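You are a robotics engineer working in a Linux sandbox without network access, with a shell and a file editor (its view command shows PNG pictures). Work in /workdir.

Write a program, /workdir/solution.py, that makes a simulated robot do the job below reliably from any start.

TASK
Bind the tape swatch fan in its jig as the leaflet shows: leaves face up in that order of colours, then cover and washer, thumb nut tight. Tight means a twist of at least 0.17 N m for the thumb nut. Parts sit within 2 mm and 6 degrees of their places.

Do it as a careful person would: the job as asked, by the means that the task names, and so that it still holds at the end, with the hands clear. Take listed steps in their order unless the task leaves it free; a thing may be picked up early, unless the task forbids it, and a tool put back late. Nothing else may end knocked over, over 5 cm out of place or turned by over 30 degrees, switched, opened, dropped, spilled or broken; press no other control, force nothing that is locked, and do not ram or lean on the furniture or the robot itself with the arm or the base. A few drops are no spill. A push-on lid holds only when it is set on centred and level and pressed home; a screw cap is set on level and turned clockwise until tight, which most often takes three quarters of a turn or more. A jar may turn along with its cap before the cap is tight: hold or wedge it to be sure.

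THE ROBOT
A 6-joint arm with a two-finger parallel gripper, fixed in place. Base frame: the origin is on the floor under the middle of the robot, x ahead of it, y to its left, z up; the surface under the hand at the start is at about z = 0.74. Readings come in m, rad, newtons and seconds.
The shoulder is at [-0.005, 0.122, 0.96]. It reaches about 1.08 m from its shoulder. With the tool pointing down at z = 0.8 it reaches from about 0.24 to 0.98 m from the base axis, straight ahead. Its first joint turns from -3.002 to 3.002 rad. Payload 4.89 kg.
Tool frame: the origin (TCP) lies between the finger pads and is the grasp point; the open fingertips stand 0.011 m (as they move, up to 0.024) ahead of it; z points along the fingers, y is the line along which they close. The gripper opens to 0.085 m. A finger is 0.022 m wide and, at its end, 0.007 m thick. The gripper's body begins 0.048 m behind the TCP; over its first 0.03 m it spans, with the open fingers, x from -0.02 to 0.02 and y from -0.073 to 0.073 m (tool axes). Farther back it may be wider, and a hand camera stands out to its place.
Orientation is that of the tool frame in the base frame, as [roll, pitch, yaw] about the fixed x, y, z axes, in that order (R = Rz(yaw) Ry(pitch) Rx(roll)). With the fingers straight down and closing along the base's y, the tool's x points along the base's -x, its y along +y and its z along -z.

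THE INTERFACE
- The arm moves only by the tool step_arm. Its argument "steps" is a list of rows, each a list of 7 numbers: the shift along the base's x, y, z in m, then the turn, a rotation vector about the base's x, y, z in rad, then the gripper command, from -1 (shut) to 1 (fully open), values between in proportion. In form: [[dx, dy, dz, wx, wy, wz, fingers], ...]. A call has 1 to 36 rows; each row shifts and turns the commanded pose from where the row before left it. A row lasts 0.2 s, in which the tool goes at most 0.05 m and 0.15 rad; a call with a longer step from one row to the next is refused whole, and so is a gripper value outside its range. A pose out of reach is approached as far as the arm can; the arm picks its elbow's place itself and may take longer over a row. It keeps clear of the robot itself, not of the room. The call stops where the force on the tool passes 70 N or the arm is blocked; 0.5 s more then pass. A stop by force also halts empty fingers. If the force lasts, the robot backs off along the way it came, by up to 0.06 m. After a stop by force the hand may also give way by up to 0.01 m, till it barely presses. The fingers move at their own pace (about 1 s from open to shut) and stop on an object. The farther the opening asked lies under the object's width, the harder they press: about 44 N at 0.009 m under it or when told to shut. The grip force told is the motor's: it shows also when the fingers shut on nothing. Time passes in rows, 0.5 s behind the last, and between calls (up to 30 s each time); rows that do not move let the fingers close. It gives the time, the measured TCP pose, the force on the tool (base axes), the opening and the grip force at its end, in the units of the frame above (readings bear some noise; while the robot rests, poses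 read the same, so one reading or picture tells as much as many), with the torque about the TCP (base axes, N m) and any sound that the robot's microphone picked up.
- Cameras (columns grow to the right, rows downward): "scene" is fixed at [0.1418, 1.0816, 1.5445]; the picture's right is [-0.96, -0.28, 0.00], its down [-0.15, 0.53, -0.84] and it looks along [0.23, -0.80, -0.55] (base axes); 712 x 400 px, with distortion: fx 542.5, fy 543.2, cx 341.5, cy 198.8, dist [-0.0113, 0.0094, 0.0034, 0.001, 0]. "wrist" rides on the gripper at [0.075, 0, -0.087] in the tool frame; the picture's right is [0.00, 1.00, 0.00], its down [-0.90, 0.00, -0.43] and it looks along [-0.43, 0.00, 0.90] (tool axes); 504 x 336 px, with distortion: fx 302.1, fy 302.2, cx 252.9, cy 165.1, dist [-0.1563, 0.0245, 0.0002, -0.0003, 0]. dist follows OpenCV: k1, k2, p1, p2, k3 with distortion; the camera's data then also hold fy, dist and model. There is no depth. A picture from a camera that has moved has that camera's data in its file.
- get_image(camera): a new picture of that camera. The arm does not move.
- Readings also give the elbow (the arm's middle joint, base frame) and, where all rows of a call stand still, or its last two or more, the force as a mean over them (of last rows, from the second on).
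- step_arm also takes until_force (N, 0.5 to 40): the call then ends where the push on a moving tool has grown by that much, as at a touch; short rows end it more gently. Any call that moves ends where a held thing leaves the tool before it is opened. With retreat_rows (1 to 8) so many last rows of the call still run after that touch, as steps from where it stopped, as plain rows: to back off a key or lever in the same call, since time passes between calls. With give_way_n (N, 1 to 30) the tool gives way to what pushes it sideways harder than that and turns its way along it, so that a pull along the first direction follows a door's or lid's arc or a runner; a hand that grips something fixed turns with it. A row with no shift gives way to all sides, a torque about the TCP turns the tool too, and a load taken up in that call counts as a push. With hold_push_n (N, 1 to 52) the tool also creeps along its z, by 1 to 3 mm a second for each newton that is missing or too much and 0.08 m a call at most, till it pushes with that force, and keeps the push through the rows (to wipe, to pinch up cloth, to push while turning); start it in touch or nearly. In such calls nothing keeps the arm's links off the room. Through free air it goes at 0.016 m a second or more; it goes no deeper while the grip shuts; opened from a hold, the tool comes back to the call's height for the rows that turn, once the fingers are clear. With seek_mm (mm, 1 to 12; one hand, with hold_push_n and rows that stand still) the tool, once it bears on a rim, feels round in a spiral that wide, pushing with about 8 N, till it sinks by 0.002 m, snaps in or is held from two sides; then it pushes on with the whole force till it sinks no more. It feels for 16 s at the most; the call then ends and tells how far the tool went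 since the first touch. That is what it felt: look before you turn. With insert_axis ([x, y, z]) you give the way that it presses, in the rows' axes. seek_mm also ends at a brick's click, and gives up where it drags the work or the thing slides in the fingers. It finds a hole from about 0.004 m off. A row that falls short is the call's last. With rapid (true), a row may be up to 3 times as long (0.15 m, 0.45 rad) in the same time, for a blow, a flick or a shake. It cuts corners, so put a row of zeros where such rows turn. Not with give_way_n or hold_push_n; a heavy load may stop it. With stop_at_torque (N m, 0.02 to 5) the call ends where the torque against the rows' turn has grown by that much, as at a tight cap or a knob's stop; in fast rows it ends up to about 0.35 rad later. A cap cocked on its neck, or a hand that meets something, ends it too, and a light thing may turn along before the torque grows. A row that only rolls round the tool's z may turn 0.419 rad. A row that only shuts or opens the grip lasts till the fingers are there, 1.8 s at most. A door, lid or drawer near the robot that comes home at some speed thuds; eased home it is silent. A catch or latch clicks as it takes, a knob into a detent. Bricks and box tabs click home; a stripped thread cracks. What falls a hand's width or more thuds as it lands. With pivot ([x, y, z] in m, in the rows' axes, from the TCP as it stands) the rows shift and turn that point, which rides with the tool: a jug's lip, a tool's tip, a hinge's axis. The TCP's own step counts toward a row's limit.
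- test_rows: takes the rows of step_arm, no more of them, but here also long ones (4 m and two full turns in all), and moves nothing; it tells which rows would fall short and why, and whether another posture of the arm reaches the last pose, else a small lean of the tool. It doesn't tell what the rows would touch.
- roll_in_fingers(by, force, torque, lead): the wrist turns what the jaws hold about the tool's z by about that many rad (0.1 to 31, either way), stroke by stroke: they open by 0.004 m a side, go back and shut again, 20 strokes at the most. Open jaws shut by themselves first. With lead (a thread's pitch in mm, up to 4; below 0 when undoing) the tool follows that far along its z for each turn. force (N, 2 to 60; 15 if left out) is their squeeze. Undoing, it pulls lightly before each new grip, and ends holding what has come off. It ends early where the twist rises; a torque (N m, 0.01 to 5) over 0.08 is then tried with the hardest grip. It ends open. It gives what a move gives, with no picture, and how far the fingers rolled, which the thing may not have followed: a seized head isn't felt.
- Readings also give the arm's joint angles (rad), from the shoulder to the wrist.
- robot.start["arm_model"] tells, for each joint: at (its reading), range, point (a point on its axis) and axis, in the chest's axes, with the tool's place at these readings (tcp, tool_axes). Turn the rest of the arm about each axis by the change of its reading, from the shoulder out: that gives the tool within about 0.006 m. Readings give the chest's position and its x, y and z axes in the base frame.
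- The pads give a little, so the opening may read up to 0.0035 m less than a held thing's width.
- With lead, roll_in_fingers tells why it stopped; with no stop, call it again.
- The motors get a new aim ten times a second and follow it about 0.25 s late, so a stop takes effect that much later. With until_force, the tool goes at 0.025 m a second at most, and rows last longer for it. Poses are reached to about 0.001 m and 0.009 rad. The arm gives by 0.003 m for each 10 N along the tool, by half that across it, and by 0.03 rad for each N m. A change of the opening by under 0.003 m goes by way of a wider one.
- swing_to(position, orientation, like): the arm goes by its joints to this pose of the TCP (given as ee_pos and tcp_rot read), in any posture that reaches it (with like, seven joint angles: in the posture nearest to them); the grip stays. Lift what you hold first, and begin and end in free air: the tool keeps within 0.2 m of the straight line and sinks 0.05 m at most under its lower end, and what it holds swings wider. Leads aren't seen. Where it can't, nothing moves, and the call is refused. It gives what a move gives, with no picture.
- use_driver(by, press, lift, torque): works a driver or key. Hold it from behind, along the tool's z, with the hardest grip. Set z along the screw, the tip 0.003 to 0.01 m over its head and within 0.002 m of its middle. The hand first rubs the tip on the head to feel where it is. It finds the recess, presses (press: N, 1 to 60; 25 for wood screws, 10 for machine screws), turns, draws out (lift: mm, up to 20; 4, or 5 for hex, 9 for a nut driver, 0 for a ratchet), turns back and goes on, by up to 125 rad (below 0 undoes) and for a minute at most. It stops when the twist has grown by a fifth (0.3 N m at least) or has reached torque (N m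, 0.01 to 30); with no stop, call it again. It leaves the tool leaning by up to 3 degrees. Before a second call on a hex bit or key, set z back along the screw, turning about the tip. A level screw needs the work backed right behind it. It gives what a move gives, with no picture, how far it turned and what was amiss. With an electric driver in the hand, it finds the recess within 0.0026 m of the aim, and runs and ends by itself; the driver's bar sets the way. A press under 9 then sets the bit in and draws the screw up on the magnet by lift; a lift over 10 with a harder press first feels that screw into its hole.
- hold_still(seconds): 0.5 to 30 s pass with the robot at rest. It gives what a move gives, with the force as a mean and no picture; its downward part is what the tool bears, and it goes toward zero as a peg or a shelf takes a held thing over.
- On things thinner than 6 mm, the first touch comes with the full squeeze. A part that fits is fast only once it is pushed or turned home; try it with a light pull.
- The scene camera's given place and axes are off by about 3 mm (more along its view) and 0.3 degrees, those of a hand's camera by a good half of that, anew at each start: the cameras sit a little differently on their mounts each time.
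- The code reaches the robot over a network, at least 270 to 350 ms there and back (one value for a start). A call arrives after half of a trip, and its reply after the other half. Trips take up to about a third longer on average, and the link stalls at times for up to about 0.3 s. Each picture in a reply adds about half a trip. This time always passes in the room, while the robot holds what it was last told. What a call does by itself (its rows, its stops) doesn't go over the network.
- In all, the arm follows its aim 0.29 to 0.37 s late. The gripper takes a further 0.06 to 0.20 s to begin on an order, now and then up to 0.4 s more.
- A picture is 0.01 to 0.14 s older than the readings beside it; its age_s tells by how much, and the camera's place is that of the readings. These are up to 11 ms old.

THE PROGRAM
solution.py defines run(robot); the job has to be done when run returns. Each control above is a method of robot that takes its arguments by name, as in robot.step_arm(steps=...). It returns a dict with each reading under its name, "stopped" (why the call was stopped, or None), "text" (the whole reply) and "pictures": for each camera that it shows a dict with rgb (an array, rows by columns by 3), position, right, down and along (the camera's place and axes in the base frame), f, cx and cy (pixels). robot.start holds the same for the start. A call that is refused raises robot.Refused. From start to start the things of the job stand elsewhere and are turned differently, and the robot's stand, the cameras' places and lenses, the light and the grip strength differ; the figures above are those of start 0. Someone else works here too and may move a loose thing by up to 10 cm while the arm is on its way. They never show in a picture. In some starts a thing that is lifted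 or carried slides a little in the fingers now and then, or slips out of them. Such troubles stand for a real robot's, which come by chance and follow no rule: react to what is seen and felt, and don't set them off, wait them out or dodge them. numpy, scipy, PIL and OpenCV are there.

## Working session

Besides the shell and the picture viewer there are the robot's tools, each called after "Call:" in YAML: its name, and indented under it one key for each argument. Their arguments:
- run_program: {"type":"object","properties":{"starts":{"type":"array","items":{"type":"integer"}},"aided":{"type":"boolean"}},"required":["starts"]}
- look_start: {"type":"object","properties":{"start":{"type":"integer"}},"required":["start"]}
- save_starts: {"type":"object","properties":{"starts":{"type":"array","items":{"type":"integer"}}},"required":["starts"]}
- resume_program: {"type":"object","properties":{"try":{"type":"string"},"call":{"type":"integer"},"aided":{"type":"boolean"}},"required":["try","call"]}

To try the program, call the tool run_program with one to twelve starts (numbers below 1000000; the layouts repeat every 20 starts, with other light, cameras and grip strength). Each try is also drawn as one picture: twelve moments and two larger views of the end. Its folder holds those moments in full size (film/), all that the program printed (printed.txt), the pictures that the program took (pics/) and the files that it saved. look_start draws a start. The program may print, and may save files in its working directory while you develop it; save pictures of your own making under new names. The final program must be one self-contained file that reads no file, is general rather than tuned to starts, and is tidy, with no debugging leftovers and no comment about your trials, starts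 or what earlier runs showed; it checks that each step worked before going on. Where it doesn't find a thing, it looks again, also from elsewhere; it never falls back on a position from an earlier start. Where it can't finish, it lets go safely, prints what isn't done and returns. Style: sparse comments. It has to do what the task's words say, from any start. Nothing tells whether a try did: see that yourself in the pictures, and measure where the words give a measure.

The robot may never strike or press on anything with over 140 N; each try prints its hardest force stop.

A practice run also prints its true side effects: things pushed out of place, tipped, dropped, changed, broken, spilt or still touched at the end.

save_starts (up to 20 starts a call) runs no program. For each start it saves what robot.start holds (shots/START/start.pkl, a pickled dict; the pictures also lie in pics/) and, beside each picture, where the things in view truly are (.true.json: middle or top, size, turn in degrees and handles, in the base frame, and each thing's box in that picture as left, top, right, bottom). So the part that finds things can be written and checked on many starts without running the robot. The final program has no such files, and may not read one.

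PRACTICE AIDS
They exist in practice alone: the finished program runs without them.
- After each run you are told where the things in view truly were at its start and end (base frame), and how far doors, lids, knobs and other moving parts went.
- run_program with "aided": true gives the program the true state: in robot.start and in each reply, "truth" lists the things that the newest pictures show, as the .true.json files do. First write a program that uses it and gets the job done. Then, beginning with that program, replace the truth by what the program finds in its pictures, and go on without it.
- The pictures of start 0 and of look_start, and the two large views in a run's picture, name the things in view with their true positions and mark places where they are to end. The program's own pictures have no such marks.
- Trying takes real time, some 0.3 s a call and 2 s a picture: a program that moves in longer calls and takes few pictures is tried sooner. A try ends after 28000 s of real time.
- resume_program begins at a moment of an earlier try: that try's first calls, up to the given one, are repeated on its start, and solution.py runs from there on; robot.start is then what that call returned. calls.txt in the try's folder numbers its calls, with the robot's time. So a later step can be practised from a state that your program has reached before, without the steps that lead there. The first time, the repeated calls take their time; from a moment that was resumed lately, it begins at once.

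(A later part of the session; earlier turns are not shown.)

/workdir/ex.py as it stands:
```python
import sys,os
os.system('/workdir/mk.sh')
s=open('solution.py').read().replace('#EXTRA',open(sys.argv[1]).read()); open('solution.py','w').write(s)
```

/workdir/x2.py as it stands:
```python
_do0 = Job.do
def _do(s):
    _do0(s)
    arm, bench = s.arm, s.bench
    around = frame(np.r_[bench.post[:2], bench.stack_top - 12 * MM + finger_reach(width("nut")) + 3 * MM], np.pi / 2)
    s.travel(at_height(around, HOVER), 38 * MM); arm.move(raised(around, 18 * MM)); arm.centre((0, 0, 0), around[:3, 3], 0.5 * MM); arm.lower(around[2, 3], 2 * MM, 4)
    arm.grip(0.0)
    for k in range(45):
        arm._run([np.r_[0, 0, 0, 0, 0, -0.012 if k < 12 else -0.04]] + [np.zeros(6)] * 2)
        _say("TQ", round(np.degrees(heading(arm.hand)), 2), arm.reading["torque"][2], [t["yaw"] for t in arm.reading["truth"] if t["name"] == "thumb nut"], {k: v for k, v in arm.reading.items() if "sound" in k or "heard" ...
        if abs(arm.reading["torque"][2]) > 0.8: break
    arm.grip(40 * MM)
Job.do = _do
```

```bash
cd /workdir && cat src/50_job.py
```

```text
def aimed_at(point, yaw, pitch, distance):
    """The hand's pose from which its camera looks straight at the point."""
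    hand = frame(yaw=yaw, pitch=pitch)
    return frame(point - carry(hand, LENS + distance * LENS_AXIS)) @ hand


class Job:
    def __init__(self, robot):
        self.arm, self.bench = Arm(robot), Bench()
        self.order = None
        self.held = self.in_hand = None

    # Getting about

    def travel(self, hand, opening=None):
        self.arm.rise(HOVER - 0.01)
        if opening is not None:
            self.arm.opening = opening
        stride = 25 * MM if self.held else 45 * MM
        arrived = self.arm.move(*self.bench.route(self.arm.hand, hand), stride=stride, rest=1)
        self.check_hold()
        if not arrived:
            raise Setback(f"the arm was stopped on its way: {self.arm.reading['stopped']}")

    def look_from(self, hand, opening=None):
        self.travel(hand, opening)
        return self.arm.look()

    def check_hold(self):
        name = self.held
        if name and self.arm.gap < 1 * MM:
            x, y, _ = carry(self.arm.hand, self.in_hand[:3, 3])
            self.bench.places[name], self.held = frame((x, y, TABLE + 10 * MM), heading(self.arm.hand)), None
            raise Setback(f"the {name} slipped out of the fingers")

    # Finding things

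    def survey(self, round_number=0):
        """Views of the whole table; later rounds look from other places and sides."""
        x, yaw, shift = [(0.58, 90, 0.0), (0.50, 270, -0.08), (0.68, 90, -0.08)][round_number % 3]
        hands = [frame((x, y + shift, SURVEY_HEIGHT), yaw * DEG, -0.2) for y in (0.22, 0.03, -0.16, -0.35)]
        if apart(self.arm.hand, hands[-1]) < apart(self.arm.hand, hands[0]):
            hands.reverse()
        return [self.look_from(hand, WIDE) for hand in hands]

    def get_bearings(self):
        for round_number in range(3):
            views = self.survey(round_number)
            self.arm.camera.balance(views)
            score, self.bench.leaflet = spot_leaflet(views)
            if score > 0.35 and self.read_order(views) and self.find_jig(views):
                break
        else:
            raise Unfinished("the jig was not found" if self.order else "the leaflet could not be read")
        for name in self.order:
            for _, pose in self.sightings(name, views)[:1]:
                self.bench.places[name] = pose
                if name not in DISC_RADIUS:
                    self.bench.racked[name] = pose

    def read_order(self, views):
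        for distance, height in ((0.42, 0.24), (0.36, 0.27)):
            if self.order:
                break
            middle = carry(self.bench.leaflet @ frame(pitch=-LEAFLET_SLOPE), (height, 0, 0))
            view = self.look_from(aimed_at(middle, heading(self.bench.leaflet) + np.pi, 25 * DEG, distance), WIDE)
            self.bench.leaflet = spot_leaflet(views + [view])[1]
            colours = read_leaflet(view, self.bench.leaflet)
            self.order = colours and colours + ["cover", "washer", "nut"]
        return self.order is not None

    def find_jig(self, views):
        """Measures the jig from several sides, which also tells how the camera sits on the hand."""
        bench = self.bench
        spots = [spot for view in views for spot in spot_shapes(view, "board", TABLE + BOARD_HEIGHT, nest_shape, 0.09)
                 if bench.shows(view, spot[1])]
        for _, jig in sorted(spots, key=lambda spot: -spot[0])[:3]:
            hands = [aimed_at(jig[:3, 3], heading(jig) + yaw * DEG, pitch * DEG, 0.21)
                     for yaw, pitch in ((180, -5), (90, -25), (90, 10), (0, 10), (0, -10))]
            close = [self.look_from(hand, WIDE) for hand in hands if bench.clearance(hand) > 15 * MM]
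            bench.jig, screws = calibrate(self.arm.camera, close, jig, (3 * MM, 0.3 * DEG))
            if screws >= 7:
                ends = [bench.jig, bench.jig @ frame(yaw=np.pi)]
                fits = [fit_post(close, carry(end, (HOLE_X, 0, POST_HEIGHT)), 3 * MM) for end in ends]
                bench.jig, (post, _) = max(zip(ends, fits), key=lambda pair: pair[1][1])
                bench.post = post[:3, 3]
                jig, screws = calibrate(self.arm.camera, close[-2:] + self.measure_post(), bench.jig, (1e-6, 1e-6))
                bench.jig = jig if screws >= 4 else bench.jig
                return True
            self.arm.camera.mount = np.zeros(6)
        return False

    def measure_post(self):
        """Finds the post with the hand held as it will be for threading."""
        bench = self.bench
        over = at_height(frame(bench.post, heading(bench.jig)), HOVER - 8 * MM)
        views = [self.look_from(over @ frame((x * MM, y * MM, 0)), WIDE) for x, y in ((-40, -25), (-40, 25), (-5, 0))]
        post, support = fit_post(views, bench.post, bench.stack_top - bench.jig[2, 3] + 3 * MM)
        if support > 0.3:
            bench.post = post[:3, 3]
        return views

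    def fit_part(self, view, name, guess):
        """The part's pose near guess, and from 0 to 1 how sure that is."""
        if name in DISC_RADIUS:
            pose, support = fit_disc([view], name, guess, DISC_SLACK)
            return pose, support * min(1.0, face_share(view, name, pose) / 0.6)
        pose, support = fit_leaf(view, name, guess)
        return pose, leaf_merit(view, name, pose, support, self.bench.post)

    def sightings(self, name, views):
        """Places where the views may show the part, likeliest first: (merit, pose) pairs."""
        found = []
        for view in views:
            if name in DISC_RADIUS:
                spots = spot_discs(view, name, TABLE + 14 * MM)
            else:
                spots = spot_shapes(view, name, TABLE + 14 * MM, leaf_shape, 0.085, 3)
            for score, guess in spots:
                if score > 0.25 and self.bench.shows(view, guess):
                    pose, merit = self.fit_part(view, name, guess)
                    found.append((score * merit, pose))
        found.sort(key=lambda pair: -pair[0])
        return [(merit, pose) for index, (merit, pose) in enumerate(found)
                if merit > 0.12 and all(apart(pose, other) > 0.02 for _, other in found[:index])]

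    def look_at(self, name, pose, yaw):
        """A close view of the part from above, clear of the fingers."""
        hand = frame([*pose[:2, 3], max(HOVER, pose[2, 3] + 0.065)], yaw)
        if name in DISC_RADIUS:
            hand = hand @ frame((-40 * MM, 0, 0))
        while self.bench.clearance(hand) < 5 * MM:
            hand = frame(-5 * MM * self.bench.leaflet[:3, 0]) @ hand
        return self.look_from(hand, WIDE if self.bench.clearance(hand) > 20 * MM else 60 * MM)

    def inspect(self, name, guess):
        """Looks closely where the part is thought to be, following it if it lies aside. Gives its pose or None."""
        for _ in range(3):
            yaw = heading(self.bench.grasps(name, guess)[0][0])
            view = self.look_at(name, guess, yaw)
            pose, merit = self.fit_part(view, name, guess)
            if merit < 0.65:
                others = [self.fit_part(view, name, other) for _, other in self.sightings(name, [view])[:2]]
                pose, merit = max([(pose, merit)] + others, key=lambda pair: pair[1])
            if merit < 0.3:
                return None
            turned = name not in DISC_RADIUS and abs(wrap(heading(pose) - yaw)) > 15 * DEG
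            if merit > 0.55 and apart(pose, guess) < 15 * MM and not turned:
                break
            guess = pose
        if merit < 0.5:
            return None
        if name in DISC_RADIUS:
            aside = max((self.arm.hand @ frame((0, y * MM, 0)) for y in (-50, 50)), key=self.bench.clearance)
            pose, _ = fit_disc([view, self.look_from(aside)], name, frame(pose[:3, 3]), DISC_SLACK)
        return pose

    def locate(self, name):
        places = self.bench.places
        pose = self.inspect(name, places.pop(name)) if name in places else None
        for round_number in range(3):
            if pose is None:
                views = self.survey(round_number)
                for _, guess in self.sightings(name, views)[:3]:
                    pose = self.inspect(name, guess) if pose is None else pose
        if pose is None:
            raise Unfinished(f"the {name} is nowhere to be seen")
        places[name] = pose
        return pose

    # Handling

    def pick(self, name, pose):
        arm, blocked = self.arm, []
        for hand, opening, scant in self.bench.grasps(name, pose):
            if any(np.abs(hand - other).max() < (0.6 if name in DISC_RADIUS else 11 * MM) for other in blocked):
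                continue
            if self.reach_around(name, pose, hand, opening, scant):
                break
            blocked.append(hand)
            if len(blocked) == 3:
                raise Setback(f"the fingers found no room around the {name}")
        else:
            raise Setback(f"the fingers found no room around the {name}")
        arm.grip(0.0)
        if abs(arm.gap - width(name)) > 3.5 * MM:
            arm.grip(opening)
            raise Setback(f"the fingers missed the {name}")
        self.held, self.in_hand = name, np.linalg.inv(arm.hand) @ pose
        arm.move(raised(arm.hand, 10 * MM), stride=5 * MM)
        arm.rise(HOVER)
        self.check_hold()

    def reach_around(self, name, pose, hand, opening, scant):
        """Brings the open fingers down beside the part. Tells whether they got deep enough."""
        arm = self.arm
        self.travel(at_height(hand, max(HOVER - 0.01, hand[2, 3] + 0.04)), opening)
        above = hand @ frame((0, 0, 14 * MM))
        if not arm.move(above, stride=5 * MM, until_force=5):
            return False
        arm.centre((0, 0, 0), above[:3, 3], 0.8 * MM)
        stretch = finger_reach(width(name)) - finger_reach(opening)
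        beyond = stretch + 3 * MM if scant else 0.0
        depth = local(hand, arm.hand[:3, 3])[2]
        if not arm.move(arm.hand @ frame((0, 0, -depth - beyond)), stride=1.5 * MM, until_force=4):
            arm.move(raised(arm.hand, stretch + 0.3 * MM))
        elif scant:
            arm.move(raised(arm.hand, beyond))
        tips = arm.hand[2, 3] - finger_reach(width(name))
        return tips < hand[2, 3] - finger_reach(width(name)) + max(0.5 * thickness(name), 1.2 * MM) \
            or tips < pose[2, 3] - thickness(name)

    def measure_held(self):
        """Updates how the held part sits in the hand."""
        name, view, hand = self.held, self.arm.look(), self.arm.hand
        guess = hand @ frame((self.in_hand[0, 3], 0, self.in_hand[2, 3]))
        if name in DISC_RADIUS:
            pose, support = fit_disc([view], name, guess, [4 * MM, 1 * MM, 1.5 * MM, 2 * DEG, 15 * DEG, 1e-4])
        else:
            slack = [6 * MM, 2 * MM, 3 * MM, 3 * DEG, 8 * DEG, 2 * DEG]
            pose, support = fit_outline([view], [leaf_colouring(view, name, guess)], leaf_outline, guess, slack,
                                        (14, 8, 5, 3, 2))
        if support < 0.45 or tilt(np.linalg.inv(hand) @ pose) > 15 * DEG or abs(self.arm.gap - width(name)) > 3.5 * MM:
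            raise Setback(f"the {name} sits badly in the fingers")
        self.in_hand = np.linalg.inv(hand) @ pose

    def hand_for(self, pose):
        """The hand's pose that brings the held part's hole to where it is in pose."""
        hole = hole_of(self.held)
        roll, pitch, yaw = Rotation.from_matrix(self.in_hand[:3, :3]).as_euler("xyz")
        skew = frame(yaw=yaw, pitch=pitch * (abs(pitch) > 2.5 * DEG), roll=roll * (abs(roll) > 4 * DEG))
        hand = pose if self.held in DISC_RADIUS else pose @ np.linalg.inv(skew)
        return frame(carry(pose, hole) - carry(hand @ self.in_hand, hole)) @ hand

    def line_up(self, shift):
        """Brings the held part's hole just over the post's top. Gives the hand's height at which they meet."""
        arm, name = self.arm, self.held
        on_post = at_height(self.bench.seat(name), self.bench.post[2] + thickness(name)) @ frame([*shift, 0])
        aside = 60 * MM if name == "washer" else 0.0  # in the fingers' shade it only shows against the table
        self.travel(self.hand_for(on_post @ frame((0, aside, 13 * MM))))
        self.measure_held()
        meeting = self.hand_for(on_post)
        way = [raised(meeting, 13 * MM)] * (aside > 0) + [raised(meeting, 8 * MM if name == "nut" else 4 * MM)]
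        arm.move(*way, stride=8 * MM)
        arm.centre(carry(self.in_hand, hole_of(name)), carry(on_post, hole_of(name)), 0.35 * MM)
        return meeting[2, 3]

    def thread(self, name):
        """Lowers the held part over the post, as far as the fingers allow."""
        arm, bench = self.arm, self.bench
        seat = bench.seat(name)
        tips_down = bench.stack_top + finger_reach(width(name)) + 1 * MM
        for shift in SEARCH:
            meeting = self.line_up(shift)
            arm.lower(max(meeting - 8 * MM, tips_down), 1.5 * MM, 5, give_way_n=1.5)
            self.check_hold()
            if arm.hand[2, 3] < max(meeting - 5 * MM, tips_down + 1.5 * MM):
                break
        else:
            raise Setback(f"the {name} did not go over the post")
        bench.places[name] = seat
        lowest = max(self.hand_for(raised(seat, 1.5 * MM))[2, 3], tips_down)
        for _ in range(3):
            if arm.lower(lowest, 2.5 * MM, 4, give_way_n=1.5, rest=3) and arm.reading["ft_force"][2] < 1.3:
                break
            arm.jiggle(np.clip(arm.hand[2, 3] - lowest, 0, 1.5 * MM))  # the hole has caught on the post's shoulder

    def let_go(self):
        self.arm.grip(width(self.held) + 11 * MM)
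        self.held = None
        self.arm.rise(HOVER - 0.01)

    def set_down(self):
        """Puts the held part down flat: a leaf back on its rack, a disc on the middle of the stack."""
        name, bench = self.held, self.bench
        rest = bench.racked.get(name, at_height(bench.jig, bench.stack_top + thickness(name)))
        self.travel(at_height(self.hand_for(rest), HOVER))
        self.arm.lower(self.hand_for(rest)[2, 3] - 2 * MM, 2 * MM, 4)
        bench.places[name] = rest
        self.let_go()

    def feel_height(self, pose):
        """The height at which the fingertips, astride the post if need be, touch what lies at pose."""
        reach = finger_reach(PROBE_GAP)
        self.travel(at_height(pose, max(HOVER - 0.01, pose[2, 3] + reach + 15 * MM)), PROBE_GAP)
        self.arm.move(raised(pose, reach + 15 * MM), stride=8 * MM, until_force=4)
        self.arm.centre((0, 0, 0), pose[:3, 3], 1 * MM)
        self.arm.lower(pose[2, 3] + reach - 4 * MM, 1.5 * MM, 4)
        return self.arm.hand[2, 3] - reach

    def is_seated(self, name):
        """Whether the part is seen in its place and the stack has grown by just its thickness."""
        seat = self.bench.seat(name)
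        return lies_at(self.look_at(name, seat, heading(seat)), name, seat) \
            and abs(self.feel_height(seat) - seat[2, 3]) < 1.7 * MM

    def start_nut(self):
        """Sets the held nut down on the post's thread."""
        arm = self.arm
        for shift in SEARCH[:4]:
            meeting = self.line_up(shift)
            arm.lower(meeting - 7 * MM, 1 * MM, 4)
            self.check_hold()
            if arm.hand[2, 3] > meeting + 0.5 * MM:
                arm.seek()
            if arm.hand[2, 3] < meeting + 0.5 * MM:
                self.bench.places["nut"] = raised(self.bench.seat("nut"), THREAD_LENGTH)
                return
        raise Setback("the nut did not go over the post")

    def tighten(self):
        """Runs the nut down till two tries in a row end at the twist."""
        arm, seat = self.arm, self.bench.seat("nut")
        around = raised(seat, finger_reach(width("nut")) - GRIP_DEPTH["nut"])
        self.travel(raised(around, 20 * MM), width("nut") + 13 * MM)
        stops = 0
        for _ in range(8):
            arm.centre((0, 0, 0), around[:3, 3], 0.9 * MM)
            arm.lower(around[2, 3], 2 * MM, 4)
            arm.roll(by=1 if stops else 13, force=15, torque=TWIST, lead=PITCH_MM)
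            if arm.gap < width("nut"):
                raise Setback("the nut is not between the fingers")
            stops = stops + 1 if "rose to the torque" in (arm.reading["stopped"] or "") else 0
            if stops == 2:
                return
        raise Setback("the nut did not come tight")

    def advance(self, name):
        """Takes the part on from wherever it lies. Tells whether it is then in its place."""
        pose = self.locate(name)
        on_post = apart(pose, self.bench.seat(name)) < 4 * MM
        if name != "nut":
            if on_post and self.is_seated(name):
                return True
            self.pick(name, pose)
            self.thread(name)
            self.let_go()
        elif on_post:
            self.tighten()
        else:
            self.pick(name, pose)
            self.start_nut()
            self.let_go()
            return False
        return self.is_seated(name)

    def mount(self, name):
        """Gets one part to its place, whatever befalls it on the way."""
        for _ in range(12):
            try:
                if self.held:
                    self.set_down()
                if self.advance(name):
                    self.bench.stack.append(name)
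                    return
            except Setback as setback:
                print(f"Trying again: {setback}.")
        raise Unfinished(f"the {name} could not be put in its place")

    def do(self):
        self.get_bearings()
        for name in self.order:
            if name == "washer":
                self.measure_post()
            self.mount(name)

    def withdraw(self):
        if self.held:
            self.set_down()
        self.arm.rise(HOVER + 0.04)


def run(robot):
    job = Job(robot)
    try:
        job.do()
        print("The swatch fan is bound.")
    except (Unfinished, Setback, robot.Refused) as trouble:
        left = [name for name in job.order or ["leaves", "cover", "washer", "nut"] if name not in job.bench.stack]
        print(f"Not finished: {trouble}. Not in place: {', '.join(left)}.")
    job.withdraw()
```

```bash
cd /workdir && cat src/20_view.py
```

```text
class Camera:
    """What is learnt about the hand camera: its mount's error and its colour cast."""

    def __init__(self):
        self.mount = np.zeros(6)
        self.cast = np.zeros(2)

    def balance(self, views):
        """Sets the colour cast so that the table top has the colour of wood."""
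        area = patch((0.45, 0.75), (-0.5, 0.3), 5 * MM, TABLE)
        samples = []
        for view in views:
            values, seen = view.sample(view.raw_chroma, area)
            samples.append(values[seen])
        samples = np.concatenate(samples)
        wood = np.median(samples, axis=0)
        for radius in (0.3, 0.15, 0.08):
            wood = np.median(samples[np.linalg.norm(samples - wood, axis=1) < radius], axis=0)
        self.cast = wood - WOOD


class View:
    """A picture of the hand camera with the geometry to measure in it."""

    def __init__(self, picture, camera, tool, gap):
        self.camera, self.tool = camera, tool
        self.rgb = np.asarray(picture["rgb"])[:, :, :3].astype(np.float32)
        self.focal = np.array([picture["f"], picture.get("fy", picture["f"])])
        self.centre = np.array([picture["cx"], picture["cy"]])
        self.distortion = np.array(picture.get("dist", np.zeros(5)), float)
        u, _, vt = np.linalg.svd(np.column_stack([picture[k] for k in ("right", "down", "along")]))
        self.given = frame(picture["position"])
        self.given[:3, :3] = u @ vt
        smooth = cv2.GaussianBlur(self.rgb, (0, 0), 0.7)
        level = np.log(smooth + 1) - 0.2 * np.log(1 - smooth / 265)  # undoes the squeeze of highlights
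        self.raw_chroma = level[..., [0, 2]] - level[..., 1:2]
        self.light = smooth.mean(axis=2)
        red, green, blue = np.moveaxis(smooth, 2, 0)
        self.contrast = np.dstack([self.light, 1.5 * (red - green), 1.2 * ((red + green) / 2 - blue)])
        self.clear = self._clear_of_fingers(gap)

    @property
    def pose(self):
        return nudged(self.given, self.camera.mount)

    @property
    def chroma(self):
        return (self.raw_chroma - self.camera.cast).astype(np.float32)

    def _clear_of_fingers(self, gap):
        tip, half = finger_reach(gap), gap / 2
        mask = np.ones(self.light.shape, np.uint8)
        for side in (-1, 1):
            pad = box((-0.011, 0.011), (side * half, side * (half + 0.007)), (tip, tip - 0.038))
            link = np.vstack([box((-0.014, 0.014), (side * (half + 0.002), side * (half + 0.02)), (tip - 0.028,)),
                              box((-0.02, 0.02), (side * 0.011, side * 0.066), (-0.048,))])
            for corners in (pad, link):
                hull = cv2.convexHull(self.project(carry(self.tool, corners)).round().astype(np.int32))
                cv2.fillConvexPoly(mask, hull, 0)
        margin = 5 if self.camera.mount.any() else 15
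        return cv2.erode(mask, np.ones((margin, margin), np.uint8)).astype(np.float32)

    def project(self, points):
        ahead = local(self.pose, points)
        depth = np.maximum(ahead[..., 2], 1e-3)
        x, y = ahead[..., 0] / depth, ahead[..., 1] / depth
        r2 = np.minimum(x * x + y * y, 2.0)
        k1, k2, p1, p2, k3 = self.distortion
        radial = 1 + r2 * (k1 + r2 * (k2 + r2 * k3))
        bent = np.stack([x * radial + 2 * p1 * x * y + p2 * (r2 + 2 * x * x),
                         y * radial + p1 * (r2 + 2 * y * y) + 2 * p2 * x * y], axis=-1)
        return bent * self.focal + self.centre

    def at(self, image, pixels):
        """The image's values at the pixels, and which of them show the scene."""
        shape = pixels.shape[:-1]
        flat = np.clip(pixels, -1e4, 1e4).reshape(-1, shape[-1], 2).astype(np.float32)
        values = cv2.remap(image, flat, None, cv2.INTER_LINEAR, borderMode=cv2.BORDER_REPLICATE)
        seen = cv2.remap(self.clear, flat, None, cv2.INTER_LINEAR) > 0.99
        return values.reshape(shape + image.shape[2:]), seen.reshape(shape)

    def sample(self, image, points):
        return self.at(image, self.project(points))

    def likeness(self, name):
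        """Per pixel, from 0 to 1, how much it has the named thing's colour."""
        chroma, shade = self.chroma, np.array(SHADES[name], np.float32)
        from_wood = np.linalg.norm(chroma - WOOD, axis=2)
        if shade.any():
            strength = np.clip(chroma @ shade / (shade @ shade), 0.6, 1.4)
            away = np.linalg.norm(chroma - strength[..., None] * shade, axis=2)
            spread = 0.06 + 0.14 * np.linalg.norm(shade)
        else:
            away, spread = np.linalg.norm(chroma, axis=2), 0.16
        near = np.exp(-0.5 * (away / spread) ** 4)
        return (near * np.clip(0.5 + (from_wood - away) / 0.12, 0, 1)).astype(np.float32)

    def plan(self, image, z, step, around=None, radius=None):
        """The image seen from above on the level z: grid points, values, visibility."""
        if around is None:
            eye = self.pose[:3, 3]
            around, radius = eye[:2], 1.5 * (eye[2] - z)
        low = np.maximum(WORK_AREA[0], around[:2] - radius)
        high = np.maximum(np.minimum(WORK_AREA[1], around[:2] + radius), low + 4 * step)
        grid = patch((low[0], high[0]), (low[1], high[1]), step, z)
        values, seen = self.sample(image, grid)
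        return grid, values, seen


def best_place(grid, values, shape, radius, yaws):
    """Slides and turns shape(x, y), a map of weights, over a plan. Gives (score, pose)."""
    step = grid[0, 1, 0] - grid[0, 0, 0]
    span = np.arange(-int(radius / step), int(radius / step) + 1) * step
    x, y = np.meshgrid(span, span)
    best = (-np.inf, None)
    for yaw in yaws:
        cos, sin = np.cos(yaw), np.sin(yaw)
        weights = shape(cos * x + sin * y, cos * y - sin * x).astype(np.float32)
        weights /= np.where(weights > 0, weights[weights > 0].sum(), -weights[weights < 0].sum())
        score = cv2.filter2D(values.astype(np.float32), -1, weights, borderType=cv2.BORDER_CONSTANT)
        peak = np.unravel_index(score.argmax(), score.shape)
        if score[peak] > best[0]:
            best = (float(score[peak]), frame(grid[peak], yaw))
    return best


def peaks(values, spacing, count):
    """Indices of the highest separate maxima."""
    rows, cols = np.nonzero((values == ndimage.maximum_filter(values, spacing)) & (values > 0.1))
    order = np.argsort(-values[rows, cols])[:count]
    return list(zip(rows[order], cols[order]))


def find_edges(view, points, outward, inside, reach):
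    """For outline points, the edge nearby where the thing's colour (inside) ends.

    Gives the edge pixels, the normals in the picture and a weight from 0 to 1 for each.
    """
    pixels = view.project(points)
    along = view.project(points + 1e-4 * outward[1]) - pixels
    along /= np.linalg.norm(along, axis=1, keepdims=True) + 1e-12
    normals = along[:, ::-1] * [1, -1]
    away = view.project(points + 1e-4 * outward[0]) - pixels
    normals *= np.where(np.sum(normals * away, axis=1) < 0, -1, 1)[:, None]
    offsets = np.arange(-reach - 2, reach + 2.01, 0.5)
    line = pixels[:, None] + offsets[:, None] * normals[:, None]
    profile = sum(view.at(view.contrast, line + shift * along[:, None])[0] for shift in (-1, 0, 1)) / 3
    member, seen = view.at(inside, line)
    slope = np.linalg.norm(profile[:, 2:] - profile[:, :-2], axis=2)[:, 2:-2]
    slope /= np.sqrt(np.maximum(profile[:, 3:-3, 0], 20) / 100)
    drop = np.clip(member[:, :-6] - member[:, 6:], 0, 1)
    offsets = offsets[3:-3]
    score = np.sqrt(slope) * (0.15 + drop) * np.exp(-0.5 * (offsets / reach) ** 2)
    rows = np.arange(len(points))
    index = 1 + score[:, 1:-1].argmax(axis=1)
    for _ in range(2):
        index = np.clip(index + np.argmax([slope[rows, index + k] for k in (-1, 0, 1)], axis=0) - 1,
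                        1, len(offsets) - 2)
    before, top, after = (slope[rows, index + k] for k in (-1, 0, 1))
    shift = np.clip(0.5 * (after - before) / np.maximum(2 * top - before - after, 1e-6), -1, 1)
    weight = np.clip((top - 1.5) / 5, 0, 1) * np.clip(0.3 + 2 * drop[rows, index], 0, 1)
    visible = seen[:, len(seen[0]) // 2 - 3:len(seen[0]) // 2 + 4].all(axis=1) & seen[rows, index + 3]
    found = pixels + (offsets[index] + 0.5 * shift)[:, None] * normals
    return found, normals, weight * visible, visible


def fit_outline(views, insides, outline, start, slack, reaches=(8, 5, 3, 2)):
    """Fits a pose to the edges in the views. slack is the spread allowed in each of its six ways.

    outline(pose, eye) gives points with their outward and running directions in the thing's frame.
    Gives the pose and the share of the visible outline that lies on an edge.
    """
    slack, change, support = np.asarray(slack, float), np.zeros(6), 0.0
    for reach in reaches:
        pose, matches = nudged(start, change * slack), []
        for view, inside in zip(views, insides):
            points, *directions = outline(local(pose, view.pose[:3, 3]))
            directions = [d @ pose[:3, :3].T for d in directions]
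            matches.append((view, points, *find_edges(view, carry(pose, points), directions, inside, reach)))
        weights = np.concatenate([m[4] for m in matches])
        visible = np.concatenate([m[5] for m in matches])
        if weights.sum() < 5:
            return start, 0.0

        def misses(values):
            moved = nudged(start, values * slack)
            return np.concatenate([np.sum((view.project(carry(moved, points)) - found) * normals, axis=1)
                                   for view, points, found, normals, _, _ in matches])

        scale = reach / 4
        for _ in range(4):
            miss = misses(change)
            jacobian = np.column_stack([(misses(change + 1e-3 * axis) - miss) / 1e-3 for axis in np.eye(6)])
            trust = weights / (1 + (miss / scale) ** 2) / (2 * scale) ** 2
            change = change - np.linalg.solve(jacobian.T @ (trust[:, None] * jacobian) + np.eye(6),
                                              jacobian.T @ (trust * miss) + change)
        on_edge = (np.abs(misses(change)) < 1.0) * np.minimum(1, 2 * weights)
        support = on_edge.sum() / max(visible.sum(), 0.5 * len(visible))
    return nudged(start, change * slack), support


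def ring(radius, count, centre=(0, 0, 0)):
    """Points on a level circle, with their outward directions."""
    angles = np.linspace(0, 2 * np.pi, count, endpoint=False)
    outward = np.column_stack([np.cos(angles), np.sin(angles), np.zeros(count)])
    return centre + radius * outward, outward


def silhouette(points, outward, depth, eye):
    """The rim of an upright wall, taken at its foot where the eye sees the wall."""
    facing = np.sum((eye - points) * outward, axis=1) > 0
    return points - depth * facing[:, None] * UP, outward, np.cross(UP, outward)


def leaf_rim():
    half_x, half_y = LEAF_LENGTH / 2 - LEAF_CORNER, LEAF_WIDTH / 2 - LEAF_CORNER
    points, outward = ring(LEAF_CORNER, 24)
    corner = np.abs(outward[:, :2]).min(axis=1) > 0.1
    points, outward = list(points[corner] + np.sign(outward[corner]) * [half_x, half_y, 0]), list(outward[corner])
    for side in (-1, 1):
        for x in np.linspace(-half_x, half_x, 36):
            points.append([x, side * LEAF_WIDTH / 2, 0])
            outward.append([0, side, 0])
        for y in np.linspace(-half_y, half_y, 16):
            points.append([side * LEAF_LENGTH / 2, y, 0])
            outward.append([side, 0, 0])
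    return np.array(points), np.array(outward, float)


LEAF_RIM = leaf_rim()


def leaf_outline(eye, with_hole=True):
    points, outward = LEAF_RIM
    if with_hole:
        hole, away = ring(HOLE_RADIUS, 20, (HOLE_X, 0, 0))
        points, outward = np.vstack([points, hole]), np.vstack([outward, -away])
    return silhouette(points, outward, 1 * MM, eye)


def disc_outline(name):
    chamfer = CHAMFER[name]

    def outline(eye):
        rim = silhouette(*ring(DISC_RADIUS[name], 60, -chamfer * UP), thickness(name) - 2 * chamfer, eye)
        points, away = ring(BORE_RADIUS[name], 30, -0.7 * MM * UP)
        bore = silhouette(points, -away, 0.8 * MM * (name == "washer"), eye)
        return [np.vstack(pair) for pair in zip(rim, bore)]
    return outline


def post_outline(lowest):
    """Both flanks of the post from the height lowest up, and the far rim of its top."""
    def outline(eye):
        towards = eye * [1, 1, 0] / np.linalg.norm(eye[:2])
        across = np.cross(UP, towards)
        heights = np.arange(lowest - POST_HEIGHT, -1.5 * MM, 1 * MM)[:, None] * UP
        sides = np.repeat([across, -across], len(heights), axis=0)
        top, outward = ring(POST_RADIUS, 24, (0, 0, -0.6 * MM))
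        far = outward @ towards < -0.3
        return (np.vstack([np.tile(heights, (2, 1)) + POST_RADIUS * sides, top[far]]),
                np.vstack([sides, outward[far]]),
                np.vstack([np.tile(UP, (len(sides), 1)), np.cross(UP, outward[far])]))
    return outline


def in_box(x, y, half_x, half_y, centre_x=0.0):
    return (np.abs(x - centre_x) <= half_x) & (np.abs(y) <= half_y)


def leaf_shape(x, y):
    inside = in_box(x, y, LEAF_LENGTH / 2, LEAF_WIDTH / 2)
    return 2.0 * inside - in_box(x, y, LEAF_LENGTH / 2 + 8 * MM, LEAF_WIDTH / 2 + 8 * MM)


def nest_shape(x, y):
    def nest(grow):
        return (in_box(x, y, 70 * MM + grow, 22.5 * MM + grow) | in_box(x, y, 78.5 * MM + grow, 12 * MM + grow)
                | in_box(x, y, 50 * MM + grow, 31 * MM + grow, 10 * MM))
    return nest(0) * np.where(nest(-8 * MM), 1.2, 2.0) - nest(8 * MM)


def leaflet_shape(x, y):
    """The sheet's lower edge, lying along y with the sheet beyond it and the table around it."""
    half = LEAFLET_WIDTH / 2
    sheet = in_box(x, y, 0.012, half, 0.012)
    return sheet * np.where(np.abs(y) > half - 0.03, 4.0, 1.0) - ~sheet * (
        in_box(x, y, 0.01, half, -0.01) + 4.0 * in_box(x, y, 0.01, half + 0.035, 0.002))


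def spot_shapes(view, name, z, shape, radius, count=2):
    """Where a long thing of that colour and shape may lie in the view: (score, pose) pairs."""
    grid, values, seen = view.plan(view.likeness(name), z, 2 * MM)
    values = values * seen
    blobs = ndimage.uniform_filter(values, 17) - 0.7 * ndimage.uniform_filter(values, 61)
    spots = []
    for row, col in peaks(blobs, 61, count):
        window = np.s_[max(row - 70, 0):row + 71, max(col - 70, 0):col + 71]
        turn = np.pi if shape is leaf_shape else 2 * np.pi
        spots.append(best_place(grid[window], values[window], shape, radius, np.arange(0, turn, 3 * DEG)))
    return spots


def spot_discs(view, name, z, count=3):
    grid, values, seen = view.plan(view.likeness(name), z, 1.5 * MM)
    span = np.arange(-16, 17) * 1.5 * MM
    x, y = np.meshgrid(span, span)
    radius = np.hypot(x, y) / DISC_RADIUS[name]

    def mean_over(mask, image):
        return cv2.filter2D(image, -1, (mask / mask.sum()).astype(np.float32))

    around = np.where(seen, values, 0.5).astype(np.float32)
    sectors = [mean_over((radius > 1.35) & (radius < 1.9) & (x * a + y * b > 0), around)
               for a, b in ((1, 0), (-1, 0), (0, 1), (0, -1))]
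    score = mean_over((radius > 0.35) & (radius < 0.95), values * seen) - 1.5 * np.max(sectors, axis=0)
    return [(float(score[peak]), frame(grid[peak])) for peak in peaks(score, 21, count)]


def leaf_colouring(view, name, pose):
    """Per pixel, how much it looks like the plain card of the leaf seen at pose."""
    ends = np.concatenate([patch((side * 58 * MM - 8 * MM, side * 58 * MM + 8 * MM), (-18 * MM, 18 * MM), 2 * MM)
                           for side in (-1, 1)])
    likeness = view.likeness(name)
    chroma, seen = view.sample(view.chroma, carry(pose, ends))
    seen &= view.sample(likeness, carry(pose, ends))[0] > 0.5
    if seen.sum() < 10:
        return likeness
    if name == "cover":
        dark = np.percentile(view.sample(view.light, carry(pose, ends))[0][seen], 50)
        return likeness * np.clip(2.2 - view.light / dark / 1.5, 0, 1).astype(np.float32)
    strength = np.linalg.norm(chroma[seen], axis=1)
    plain = np.median(chroma[seen][strength >= np.median(strength)], axis=0)
    spread = 0.4 * min(np.linalg.norm(plain - WOOD), np.linalg.norm(plain)) + 0.03
    return np.exp(-0.5 * (np.linalg.norm(view.chroma - plain, axis=2) / spread) ** 2).astype(np.float32)


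def roughness(view, pose, x_range):
    """How patterned that stretch of a leaf is, leaving out the hole."""
    area = patch(x_range, (-18 * MM, 18 * MM), 1 * MM)
    light, seen = view.sample(view.light, carry(pose, area))
    level = np.log(light + 10)
    detail = np.abs(level - ndimage.gaussian_filter(level, 5))
    seen &= np.hypot(np.abs(area[..., 0]) - HOLE_X, area[..., 1]) > 9 * MM
    return detail[seen].mean() if seen.sum() > 50 else np.nan


def hole_contrast(view, pose):
    rims = [view.sample(view.contrast, carry(pose, ring(radius, 16, (HOLE_X, 0, 0))[0][None]))[0][0]
            for radius in (0.4 * HOLE_RADIUS, 1.8 * HOLE_RADIUS)]
    return np.linalg.norm(rims[0].mean(axis=0) - rims[1].mean(axis=0)) / (rims[1][:, 0].mean() + 10)


def fit_leaf(view, name, guess):
    """The pose of a leaf that lies about at guess, either way round, and the fit's support."""
    inside = [leaf_colouring(view, name, guess)]
    slack = [5 * MM, 5 * MM, 8 * MM, 6 * DEG, 6 * DEG, 4 * DEG]
    pose, _ = fit_outline([view], inside, lambda eye: leaf_outline(eye, False), guess, slack, (10, 6, 4))
    ways = [pose, pose @ frame(yaw=np.pi)]
    pose = max(ways, key=lambda way: 0.1 * hole_contrast(view, way)
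               - np.nan_to_num(roughness(view, way, (45 * MM, 64 * MM)), nan=0.04))
    return fit_outline([view], inside, leaf_outline, pose, slack, (3, 2))


def leaf_merit(view, name, pose, support, post):
    """From 0 to 1, how surely the fitted pose is that leaf's. Its hole must show, unless the post fills it."""
    if head_colour(view, pose) != name:
        return 0.0
    seen = view.sample(view.light, carry(pose, LEAF_RIM[0][None]))[1].mean()
    threaded = np.linalg.norm((carry(pose, (HOLE_X, 0, 0)) - post)[:2]) < 3 * MM
    return support * min(1.0, threaded + hole_contrast(view, pose) / 0.3) * min(1.0, seen / 0.8)


def disc_colouring(view, name, pose):
    """Per pixel, how much it looks like the disc seen at pose. What is darker is not, save the nut's wall."""
    inside, radius = view.likeness(name), DISC_RADIUS[name]
    face = np.median(view.sample(view.light, carry(pose, ring(0.6 * radius, 24)[0][None]))[0])
    off_middle = np.hypot(*(np.indices(inside.shape)[::-1] - view.project(pose[:3, 3])[:, None, None]))
    off_middle *= np.linalg.norm(view.pose[:3, 3] - pose[:3, 3]) / view.focal[0]
    wall = (off_middle > 0.55 * radius) & (name == "nut")
    return np.where(wall, inside, inside * np.clip(3 * view.light / face - 1.6, 0, 1)).astype(np.float32)


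def fit_disc(views, name, guess, slack):
    """The pose of the washer or nut near guess, and the fit's support. The nut is also tried leaning."""
    half, starts = thickness(name) / 2 * UP, [guess]
    if name == "nut" and slack[4] > 5 * DEG:
        starts += [guess @ frame(-half, yaw) @ frame(pitch=25 * DEG) @ frame(half, -yaw) for yaw in np.arange(6) * 60 * DEG]
    fits = [fit_outline(views, [disc_colouring(view, name, start) for view in views], disc_outline(name),
                        start, slack, (6, 4, 2, 2)) for start in starts]
    return max(fits, key=lambda fit: fit[1] - 0.1 * tilt(np.linalg.inv(guess) @ fit[0]))


def face_share(view, name, pose):
    """How much of a disc's face at pose has its colour."""
    return view.sample(view.likeness(name), carry(pose, ring(0.7 * DISC_RADIUS[name], 24)[0][None]))[0].mean()


def lies_at(view, name, pose):
    """Whether the view shows the part's colour and outline at just that pose."""
    slack = [0.7 * MM, 0.7 * MM, 0.4 * MM, 0.3 * DEG, 0.2 * DEG, 0.7 * DEG]
    if name in DISC_RADIUS:
        return fit_disc([view], name, pose, slack)[1] > 0.4 and face_share(view, name, pose) > 0.4
    _, support = fit_outline([view], [leaf_colouring(view, name, pose)], lambda eye: leaf_outline(eye, False),
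                             pose, slack, (3, 2))
    return support > 0.45 and head_colour(view, pose) == name


def screw_pixels(view, jig):
    """The middles of those of the jig's screw heads that the view shows, by index."""
    found, grey = {}, view.chroma[..., 1].copy()
    area = patch((-9 * MM, 9 * MM), (-9 * MM, 9 * MM), 0.25 * MM)
    rim = np.hypot(area[..., 0], area[..., 1]) > 7 * MM
    for index, screw in enumerate(carry(jig, SCREWS)):
        values, seen = view.sample(grey, area + screw)
        weight = np.clip((values - np.median(values[rim]) - 0.08) / 0.12, 0, 1)
        labels, count = ndimage.label(weight > 0)
        if not count:
            continue
        weight *= labels == 1 + np.argmax(ndimage.sum(weight, labels, range(1, count + 1)))
        middle = np.tensordot(weight, area, 2) / weight.sum()
        distance = np.linalg.norm(area - middle, axis=2)
        size = np.sqrt(weight.sum() / np.pi) * 0.25 * MM
        if 2.6 * MM < size < 4.6 * MM and weight[distance > size + 1.2 * MM].sum() < 0.02 * weight.sum() \
                and seen[distance < 5 * MM].all():
            found[index] = view.project(screw + middle)
    return found


def calibrate(camera, views, jig, spread):
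    """Solves for the jig's place and the camera's mount, which may change by about spread, from the jig's screws.

    Gives the jig's pose and how many sightings of screws agree with it.
    """
    mount, scales = camera.mount, np.repeat(spread, 3)

    def placed(values):
        camera.mount = mount + values[:6]
        return jig @ frame((values[6], values[7], 0), values[8])

    values = np.zeros(9)
    for _ in range(3):
        seen = [(view, screw_pixels(view, placed(values))) for view in views]
        if sum(len(pixels) for _, pixels in seen) < 4:
            return placed(np.zeros(9)), 0

        def misses(trial):
            screws = carry(placed(trial), SCREWS)
            return np.concatenate([view.project(screws[index]) - pixel for view, pixels in seen
                                   for index, pixel in pixels.items()] + [0.2 * trial[:6] / scales])

        result = least_squares(misses, values, loss="soft_l1", f_scale=0.25, x_scale=1e-3)
        values = result.x
    good = np.linalg.norm(result.fun[:-6].reshape(-1, 2), axis=1) < 0.7
    return placed(values), int(good.sum())


def fit_post(views, guess, lowest):
    slack = [1.5 * MM, 1.5 * MM, 0.01 * MM, 1e-4, 1e-4, 1e-4]
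    return fit_outline(views, [view.likeness("nut") for view in views], post_outline(lowest),
                       frame(guess), slack, (4, 3, 2))




def head_colour(view, pose):
    """Which leaf has the colour of the plain end at pose, if any."""
    head = np.concatenate([patch((47 * MM, 64 * MM), band, 2 * MM) for band in ((-17 * MM, -8 * MM), (8 * MM, 17 * MM))])
    chroma, seen = view.sample(view.chroma, carry(pose, head))
    if seen.mean() < 0.3:
        return None
    shades = {**COLOURS, "cover": (0, 0), None: WOOD}
    return min(shades, key=lambda name: np.linalg.norm(np.median(chroma[seen], axis=0) - shades[name]))


def spot_leaflet(views):
    """Where the middle of the sheet's lower edge may be, x pointing under the sheet: (score, pose)."""
    grid = patch(*WORK_AREA.T, 4 * MM, TABLE)
    plans = [view.sample(view.likeness("washer"), grid) for view in views]
    paper = (0.004 + sum(values * seen for values, seen in plans)) / (0.01 + sum(seen for _, seen in plans))
    return best_place(grid, paper, leaflet_shape, 0.25, np.arange(-60, 61, 2) * DEG)


def read_leaflet(view, edge):
    """The colours of the leaves added in panels 2 to 10, or None where they cannot be told."""
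    sheet = edge @ frame(pitch=-LEAFLET_SLOPE)
    shades = 0.76 * np.array(list(COLOURS.values()))  # print is paler than the card
    costs = []
    for panel in range(1, len(COLOURS) + 1):
        row, column = divmod(panel, 5)
        middle = FIRST_PANEL - PANEL_PITCH * [row, column, 0]
        area = carry(sheet, middle + patch((-0.04, 0.03), (-0.036, 0.036), 1 * MM))
        (chroma, seen), (light, _) = view.sample(view.chroma, area), view.sample(view.light, area)
        paper = seen & (light >= np.percentile(light, 70))
        band = np.s_[12:-12, 30:54]
        if seen[band].mean() < 0.8 or not paper.any():
            return None
        chroma = (chroma - np.median(chroma[paper], axis=0))[band].reshape(-1, 2)
        ink = np.linalg.norm(chroma, axis=1) + np.log(np.median(light[paper]) / (light[band].ravel() + 1))
        printed = np.median(chroma[ink >= np.percentile(ink, 75)], axis=0)
        costs.append(np.linalg.norm(printed - shades, axis=1))
    panels, colours = linear_sum_assignment(np.square(costs))
    if np.array(costs)[panels, colours].max() > 0.35:
        return None
    return [list(COLOURS)[colour] for colour in colours]
```

```bash
cd /workdir && cat src/90_dev.py sh.sh dv.py t10.py ed.py; python3 ex.py x2.py; python3 -c "import ast;ast.parse(open('solution.py').read())"
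```

```text
# ---- development wrapper (not part of the final program) ----
import pickle as _pickle, time as _time, traceback as _tb, copy as _copy
np.set_printoptions(precision=2, suppress=True, linewidth=200)
_log = open("log.txt", "w", buffering=1)
_state = {"n": 0, "job": None}


def _say(*a):
    print(*a, file=_log)


def _p(pose):
    if pose is None: return "None"
    r, p, y = Rotation.from_matrix(pose[:3, :3]).as_euler("xyz", degrees=True)
    return f"({pose[0,3]*1e3:.1f},{pose[1,3]*1e3:.1f},{pose[2,3]*1e3:.1f} y{y:.1f} p{p:.1f} r{r:.1f})"


def _fmt(x):
    if isinstance(x, np.ndarray) and x.shape == (4, 4): return _p(x)
    if isinstance(x, (tuple, list)) and len(x) < 6: return "[" + ", ".join(map(_fmt, x)) + "]"
    if isinstance(x, View): return f"view{x.n}"
    if isinstance(x, float): return f"{x:.4f}"
    return str(x)[:60]


class _Robot:
    def __init__(s, r):
        s.r, s.start, s.Refused = r, r.start, r.Refused; s.calls = 0
        if "ee_pos" not in s.start: s.start = r.hold_still(seconds=0.5)
        s.last = s.start
    def __getattr__(s, name):
        def call(**kw):
            out = getattr(s.r, name)(**kw); s.calls += 1
            if name == "get_image":
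                _state["n"] += 1
                pic = dict(out["pictures"]["wrist"]); 
                _pickle.dump({"pictures": {"wrist": pic}, "truth": out.get("truth", []), "arm": {k: s.last[k] for k in ("ee_pos", "tcp_rot", "finger_gap")},
                              "mount": _state["job"].arm.camera.mount, "cast": _state["job"].arm.camera.cast}, open(f"p{_state['n']:03d}.pkl", "wb"))
                _say(f"      #{s.calls} picture {_state['n']}")
            else:
                s.last = out
                o = {k: v for k, v in kw.items() if k != "steps"}
                extra = {k: v for k, v in out.items() if k not in s.start and k not in ("taken", "truth", "mean force") and not k.startswith("joints")}
                _say(f"      #{s.calls} t{out['clock']} {name[:4]} n{len(kw.get('steps', []))} {o or ''} {_p(frame(out['ee_pos'], *out['tcp_rot'][::-1]) @ TOOL_IN_HAND)} F{out['ft_force']} T{out['torque']} gap{out['finger_gap']*1e3:.1f} {('STOP ' + out['stopped']) if out['stopped'] else ''} {extra or ''}")
                if name != "step_arm" or "seek_mm" in kw: _say("      TEXT", [l for l in out["text"].split("\n") if l.split(":")[0] not in out or l.startswith("stopped")])
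                if name != "step_arm" and out.get("truth"): _say("      TRUTH", [(t["centre"], t["yaw"], t["tilt"]) for t in out["truth"] if t["name"] == "thumb nut"])
            return out
        return call


def _trace(owner, name, after=None):
    f = getattr(owner, name)
    def g(s, *a, **kw):
        quiet = name in ("fit_part", "is_seated", "sightings")
        if not quiet: _say(f"> {name}", *map(_fmt, a))
        out = f(s, *a, **kw)
        if name == "fit_part" and out[1] < 0.2 and _state["job"].arm.hand[2, 3] > 1.0: return out
        if out is not None or after: _say(f"  < {name}", *(map(_fmt, a[:2]) if quiet else []), "=", _fmt(out), after(s) if after else "")
        return out
    setattr(owner, name, g)


for _n in "locate inspect pick reach_around thread start_nut let_go set_down tighten is_seated feel_height fit_part sightings mount survey".split(): _trace(Job, _n)
_trace(Job, "measure_held", lambda s: _p(s.in_hand))
_fd = fit_disc
def fit_disc(views, name, guess, slack):
    out = _fd(views, name, guess, slack)
    if slack is not DISC_SLACK or len(views) > 1: _say("  < fit_disc", name, len(views), _fmt(out))
    return out
_trace(Job, "measure_post", lambda s: f"post {s.bench.post*1e3} in jig {local(s.bench.jig, s.bench.post)*1e3}")
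_trace(Job, "find_jig", lambda s: f"{_p(s.bench.jig)} mount {s.arm.camera.mount*1e3}")
_trace(Job, "read_order", lambda s: f"{_p(s.bench.leaflet)} {s.order}")
_look, _init, _run, _mount = Arm.look, Job.__init__, run, Job.mount
def _look2(s):
    v = _look(s); v.n = _state["n"]; return v
def _init2(s, r):
    _init(s, r); _state["job"] = s
def _mount2(s, name):
    _pickle.dump({"bench": s.bench.__dict__, "camera": s.arm.camera.__dict__, "order": s.order, "calls": s.arm.robot.calls}, open(f"state_{name}.pkl", "wb"))
    return _mount(s, name)
Arm.look, Job.__init__, Job.mount = _look2, _init2, _mount2
_print = print
def print(*a, **kw):
    _print(*a, **kw)
    if "file" not in kw: _print("PRINT", *a, file=_log)


RESUME = None
#RESUME
if RESUME:
    import base64 as _b64
    _saved = _pickle.loads(_b64.b64decode(RESUME))
    def _do(s):
        s.bench.__dict__.update(_saved["bench"]); s.arm.camera.__dict__.update(_saved["camera"]); s.order = _saved["order"]
        s.arm.opening = s.arm.gap; s.arm.robot.calls = _saved["calls"]
        for name in s.order[len(s.bench.stack):]:
            if name == "washer": s.measure_post()
            s.mount(name)
    Job.do = _do
#EXTRA


def run(robot):
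    t0 = _time.time(); r = _Robot(robot)
    try:
        _run(r)
    except Exception:
        print(_tb.format_exc()[-900:])
    print(f"clock {r.last['clock']} real {_time.time() - t0:.0f} calls {r.calls} pictures {_state['n']}")
#!/bin/bash
sed "s/'until_force'/uf/; s/'give_way_n'/gw/; s/: the force on the tool changed.*//; s/^ *//; s/stopped in //; s/ step / /" | cut -c1-${1:-170}
import glob, pickle, time, sys
from core import *
np.set_printoptions(precision=2,suppress=True,linewidth=200)
NAMES='red orange yellow green teal blue purple pink brown cover'.split()
def rec(f): return pickle.load(open(f,'rb'))
def mkview(r,cam):
    if isinstance(r,str): r=rec(r)
    a=r['arm']; v=View(r['pictures']['wrist'],cam,frame(a['ee_pos'],*a['tcp_rot'][::-1]),a['finger_gap']); v.truth=tr(r.get('truth',[])); return v
def tr(things):
    T={t['name'].split()[-1]:t for t in things if t['name']!='swatch leaf'}
    L=[t for t in things if t['name']=='swatch leaf']
    if len(L)==9: T.update(zip(NAMES,L))
    return T
def grid(ims, cols, out='v/a.png', gamma=1.0):
    H=max(i.shape[0] for i in ims); W=max(i.shape[1] for i in ims)
    ims=[cv2.copyMakeBorder(np.ascontiguousarray(i),0,H-i.shape[0],0,W-i.shape[1],0) for i in ims]
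    while len(ims)%cols: ims.append(np.zeros_like(ims[0]))
    g=np.vstack([np.hstack(ims[i:i+cols]) for i in range(0,len(ims),cols)])
    cv2.imwrite(out,(255*(np.clip(g,0,255)/255.)**gamma).astype(np.uint8)[:,:,::-1])
def draw(v,pts,crop=None,scale=3,col=(0,255,0)):
    px=v.project(pts); c=px.mean(0).round().astype(int) if crop else None
    im=cv2.resize(v.rgb,None,fx=scale,fy=scale,interpolation=cv2.INTER_CUBIC)
    for p in (px+0.5)*scale-0.5: cv2.circle(im,tuple(np.clip(p,-999,9999).round().astype(int)),1,col,-1)
    if crop: im=cv2.getRectSubPix(im,(int(crop[0]*scale),int(crop[1]*scale)),(float(c[0]*scale),float(c[1]*scale)))
    return im
FULL=[d for d in sorted(glob.glob('runs/010_*')) if glob.glob(d+'/nut2.pkl')]
OLD=sorted(glob.glob('runs/008_*'))
def setup(d):
    cam=Camera(); sv=[mkview(f,cam) for f in sorted(glob.glob(d+'/sv?.pkl'))]; cam.balance(sv)
    js=[mkview(f,cam) for f in sorted(glob.glob(d+'/jig?.pkl'))]
    if not js: return cam,sv,None,js
    t=js[0].truth['board']; jig,n=calibrate(cam,js,frame([*t["centre"][:2],0.755],np.pi/2),(3*MM,0.3*DEG)); cam.n=n
    return cam,sv,jig,js
def pv(d,n):
    r=rec(f'{d}/p{n:03d}.pkl'); cam=Camera(); cam.mount=r['mount']; cam.cast=r['cast']; v=mkview(r,cam); return v
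def pics(d,ns,cols=3,gamma=0.8,scale=1):
    grid([cv2.putText(cv2.resize(pv(d,n).rgb,None,fx=scale,fy=scale),str(n),(4,18),0,0.6,(255,0,0),2) for n in ns],cols,gamma=gamma)
from dv import *
import re
def seated_views(d):
    L=open(d+'/log.txt').read().split('\n'); out=[]
    for i,l in enumerate(L):
        if l.startswith('> let_go'):
            for j in range(i,min(i+12,len(L))):
                m=re.match(r'> inspect (\w+) \((.*),(.*),(.*) y(.*) p',L[j])
                if m: nm=m[1]; seat=frame(np.array([float(m[k]) for k in (2,3,4)])*MM,float(m[5])*DEG)
                m=re.search(r'picture (\d+)',L[j])
                if m: out.append((nm,seat,int(m[1]))); break
    return out
if __name__=='__main__':
  for d in ['runs/012_start20']+sorted(glob.glob('runs/017_*')):
    row=[]
    for nm,seat,n in seated_views(d):
        if nm in DISC_RADIUS: continue
        v=pv(d,n); seat=raised(seat,-0.5*MM)
        def sup(s):
            p,su=fit_outline([v],[leaf_colouring(v,nm,s)],lambda e:leaf_outline(e,False),s,[0.7*MM,0.7*MM,0.4*MM,0.3*DEG,0.2*DEG,0.7*DEG],(3,2))
            return su
        hinge=seat@frame((HOLE_X,0,0))
        a=np.arctan2(0.793-seat[2,3],0.104)
        hung=hinge@frame(yaw=2*DEG,pitch=a)@frame((-HOLE_X,0,0))
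        row.append(f"{nm[:3]} {sup(seat):.2f}/{sup(hung):.2f}/{sup(raised(seat,3*MM)):.2f}/{sup(raised(seat,8*MM)):.2f}{'' if head_colour(v,seat)==nm else '!'}")
    print(d[-2:],' '.join(row))
def sub(f,a,b):
    f='/workdir/src/'+f; s=open(f).read(); assert a in s,(f,a); open(f,'w').write(s.replace(a,b))
def between(f,a,b,new):
    f='/workdir/src/'+f; s=open(f).read(); i=s.index(a); j=s.index(b,i) if b else len(s); open(f,'w').write(s[:i]+new+s[j:])
H,V,A,B,J,D='10_head.py 20_view.py 30_arm.py 40_bench.py 50_job.py 90_dev.py'.split()
```

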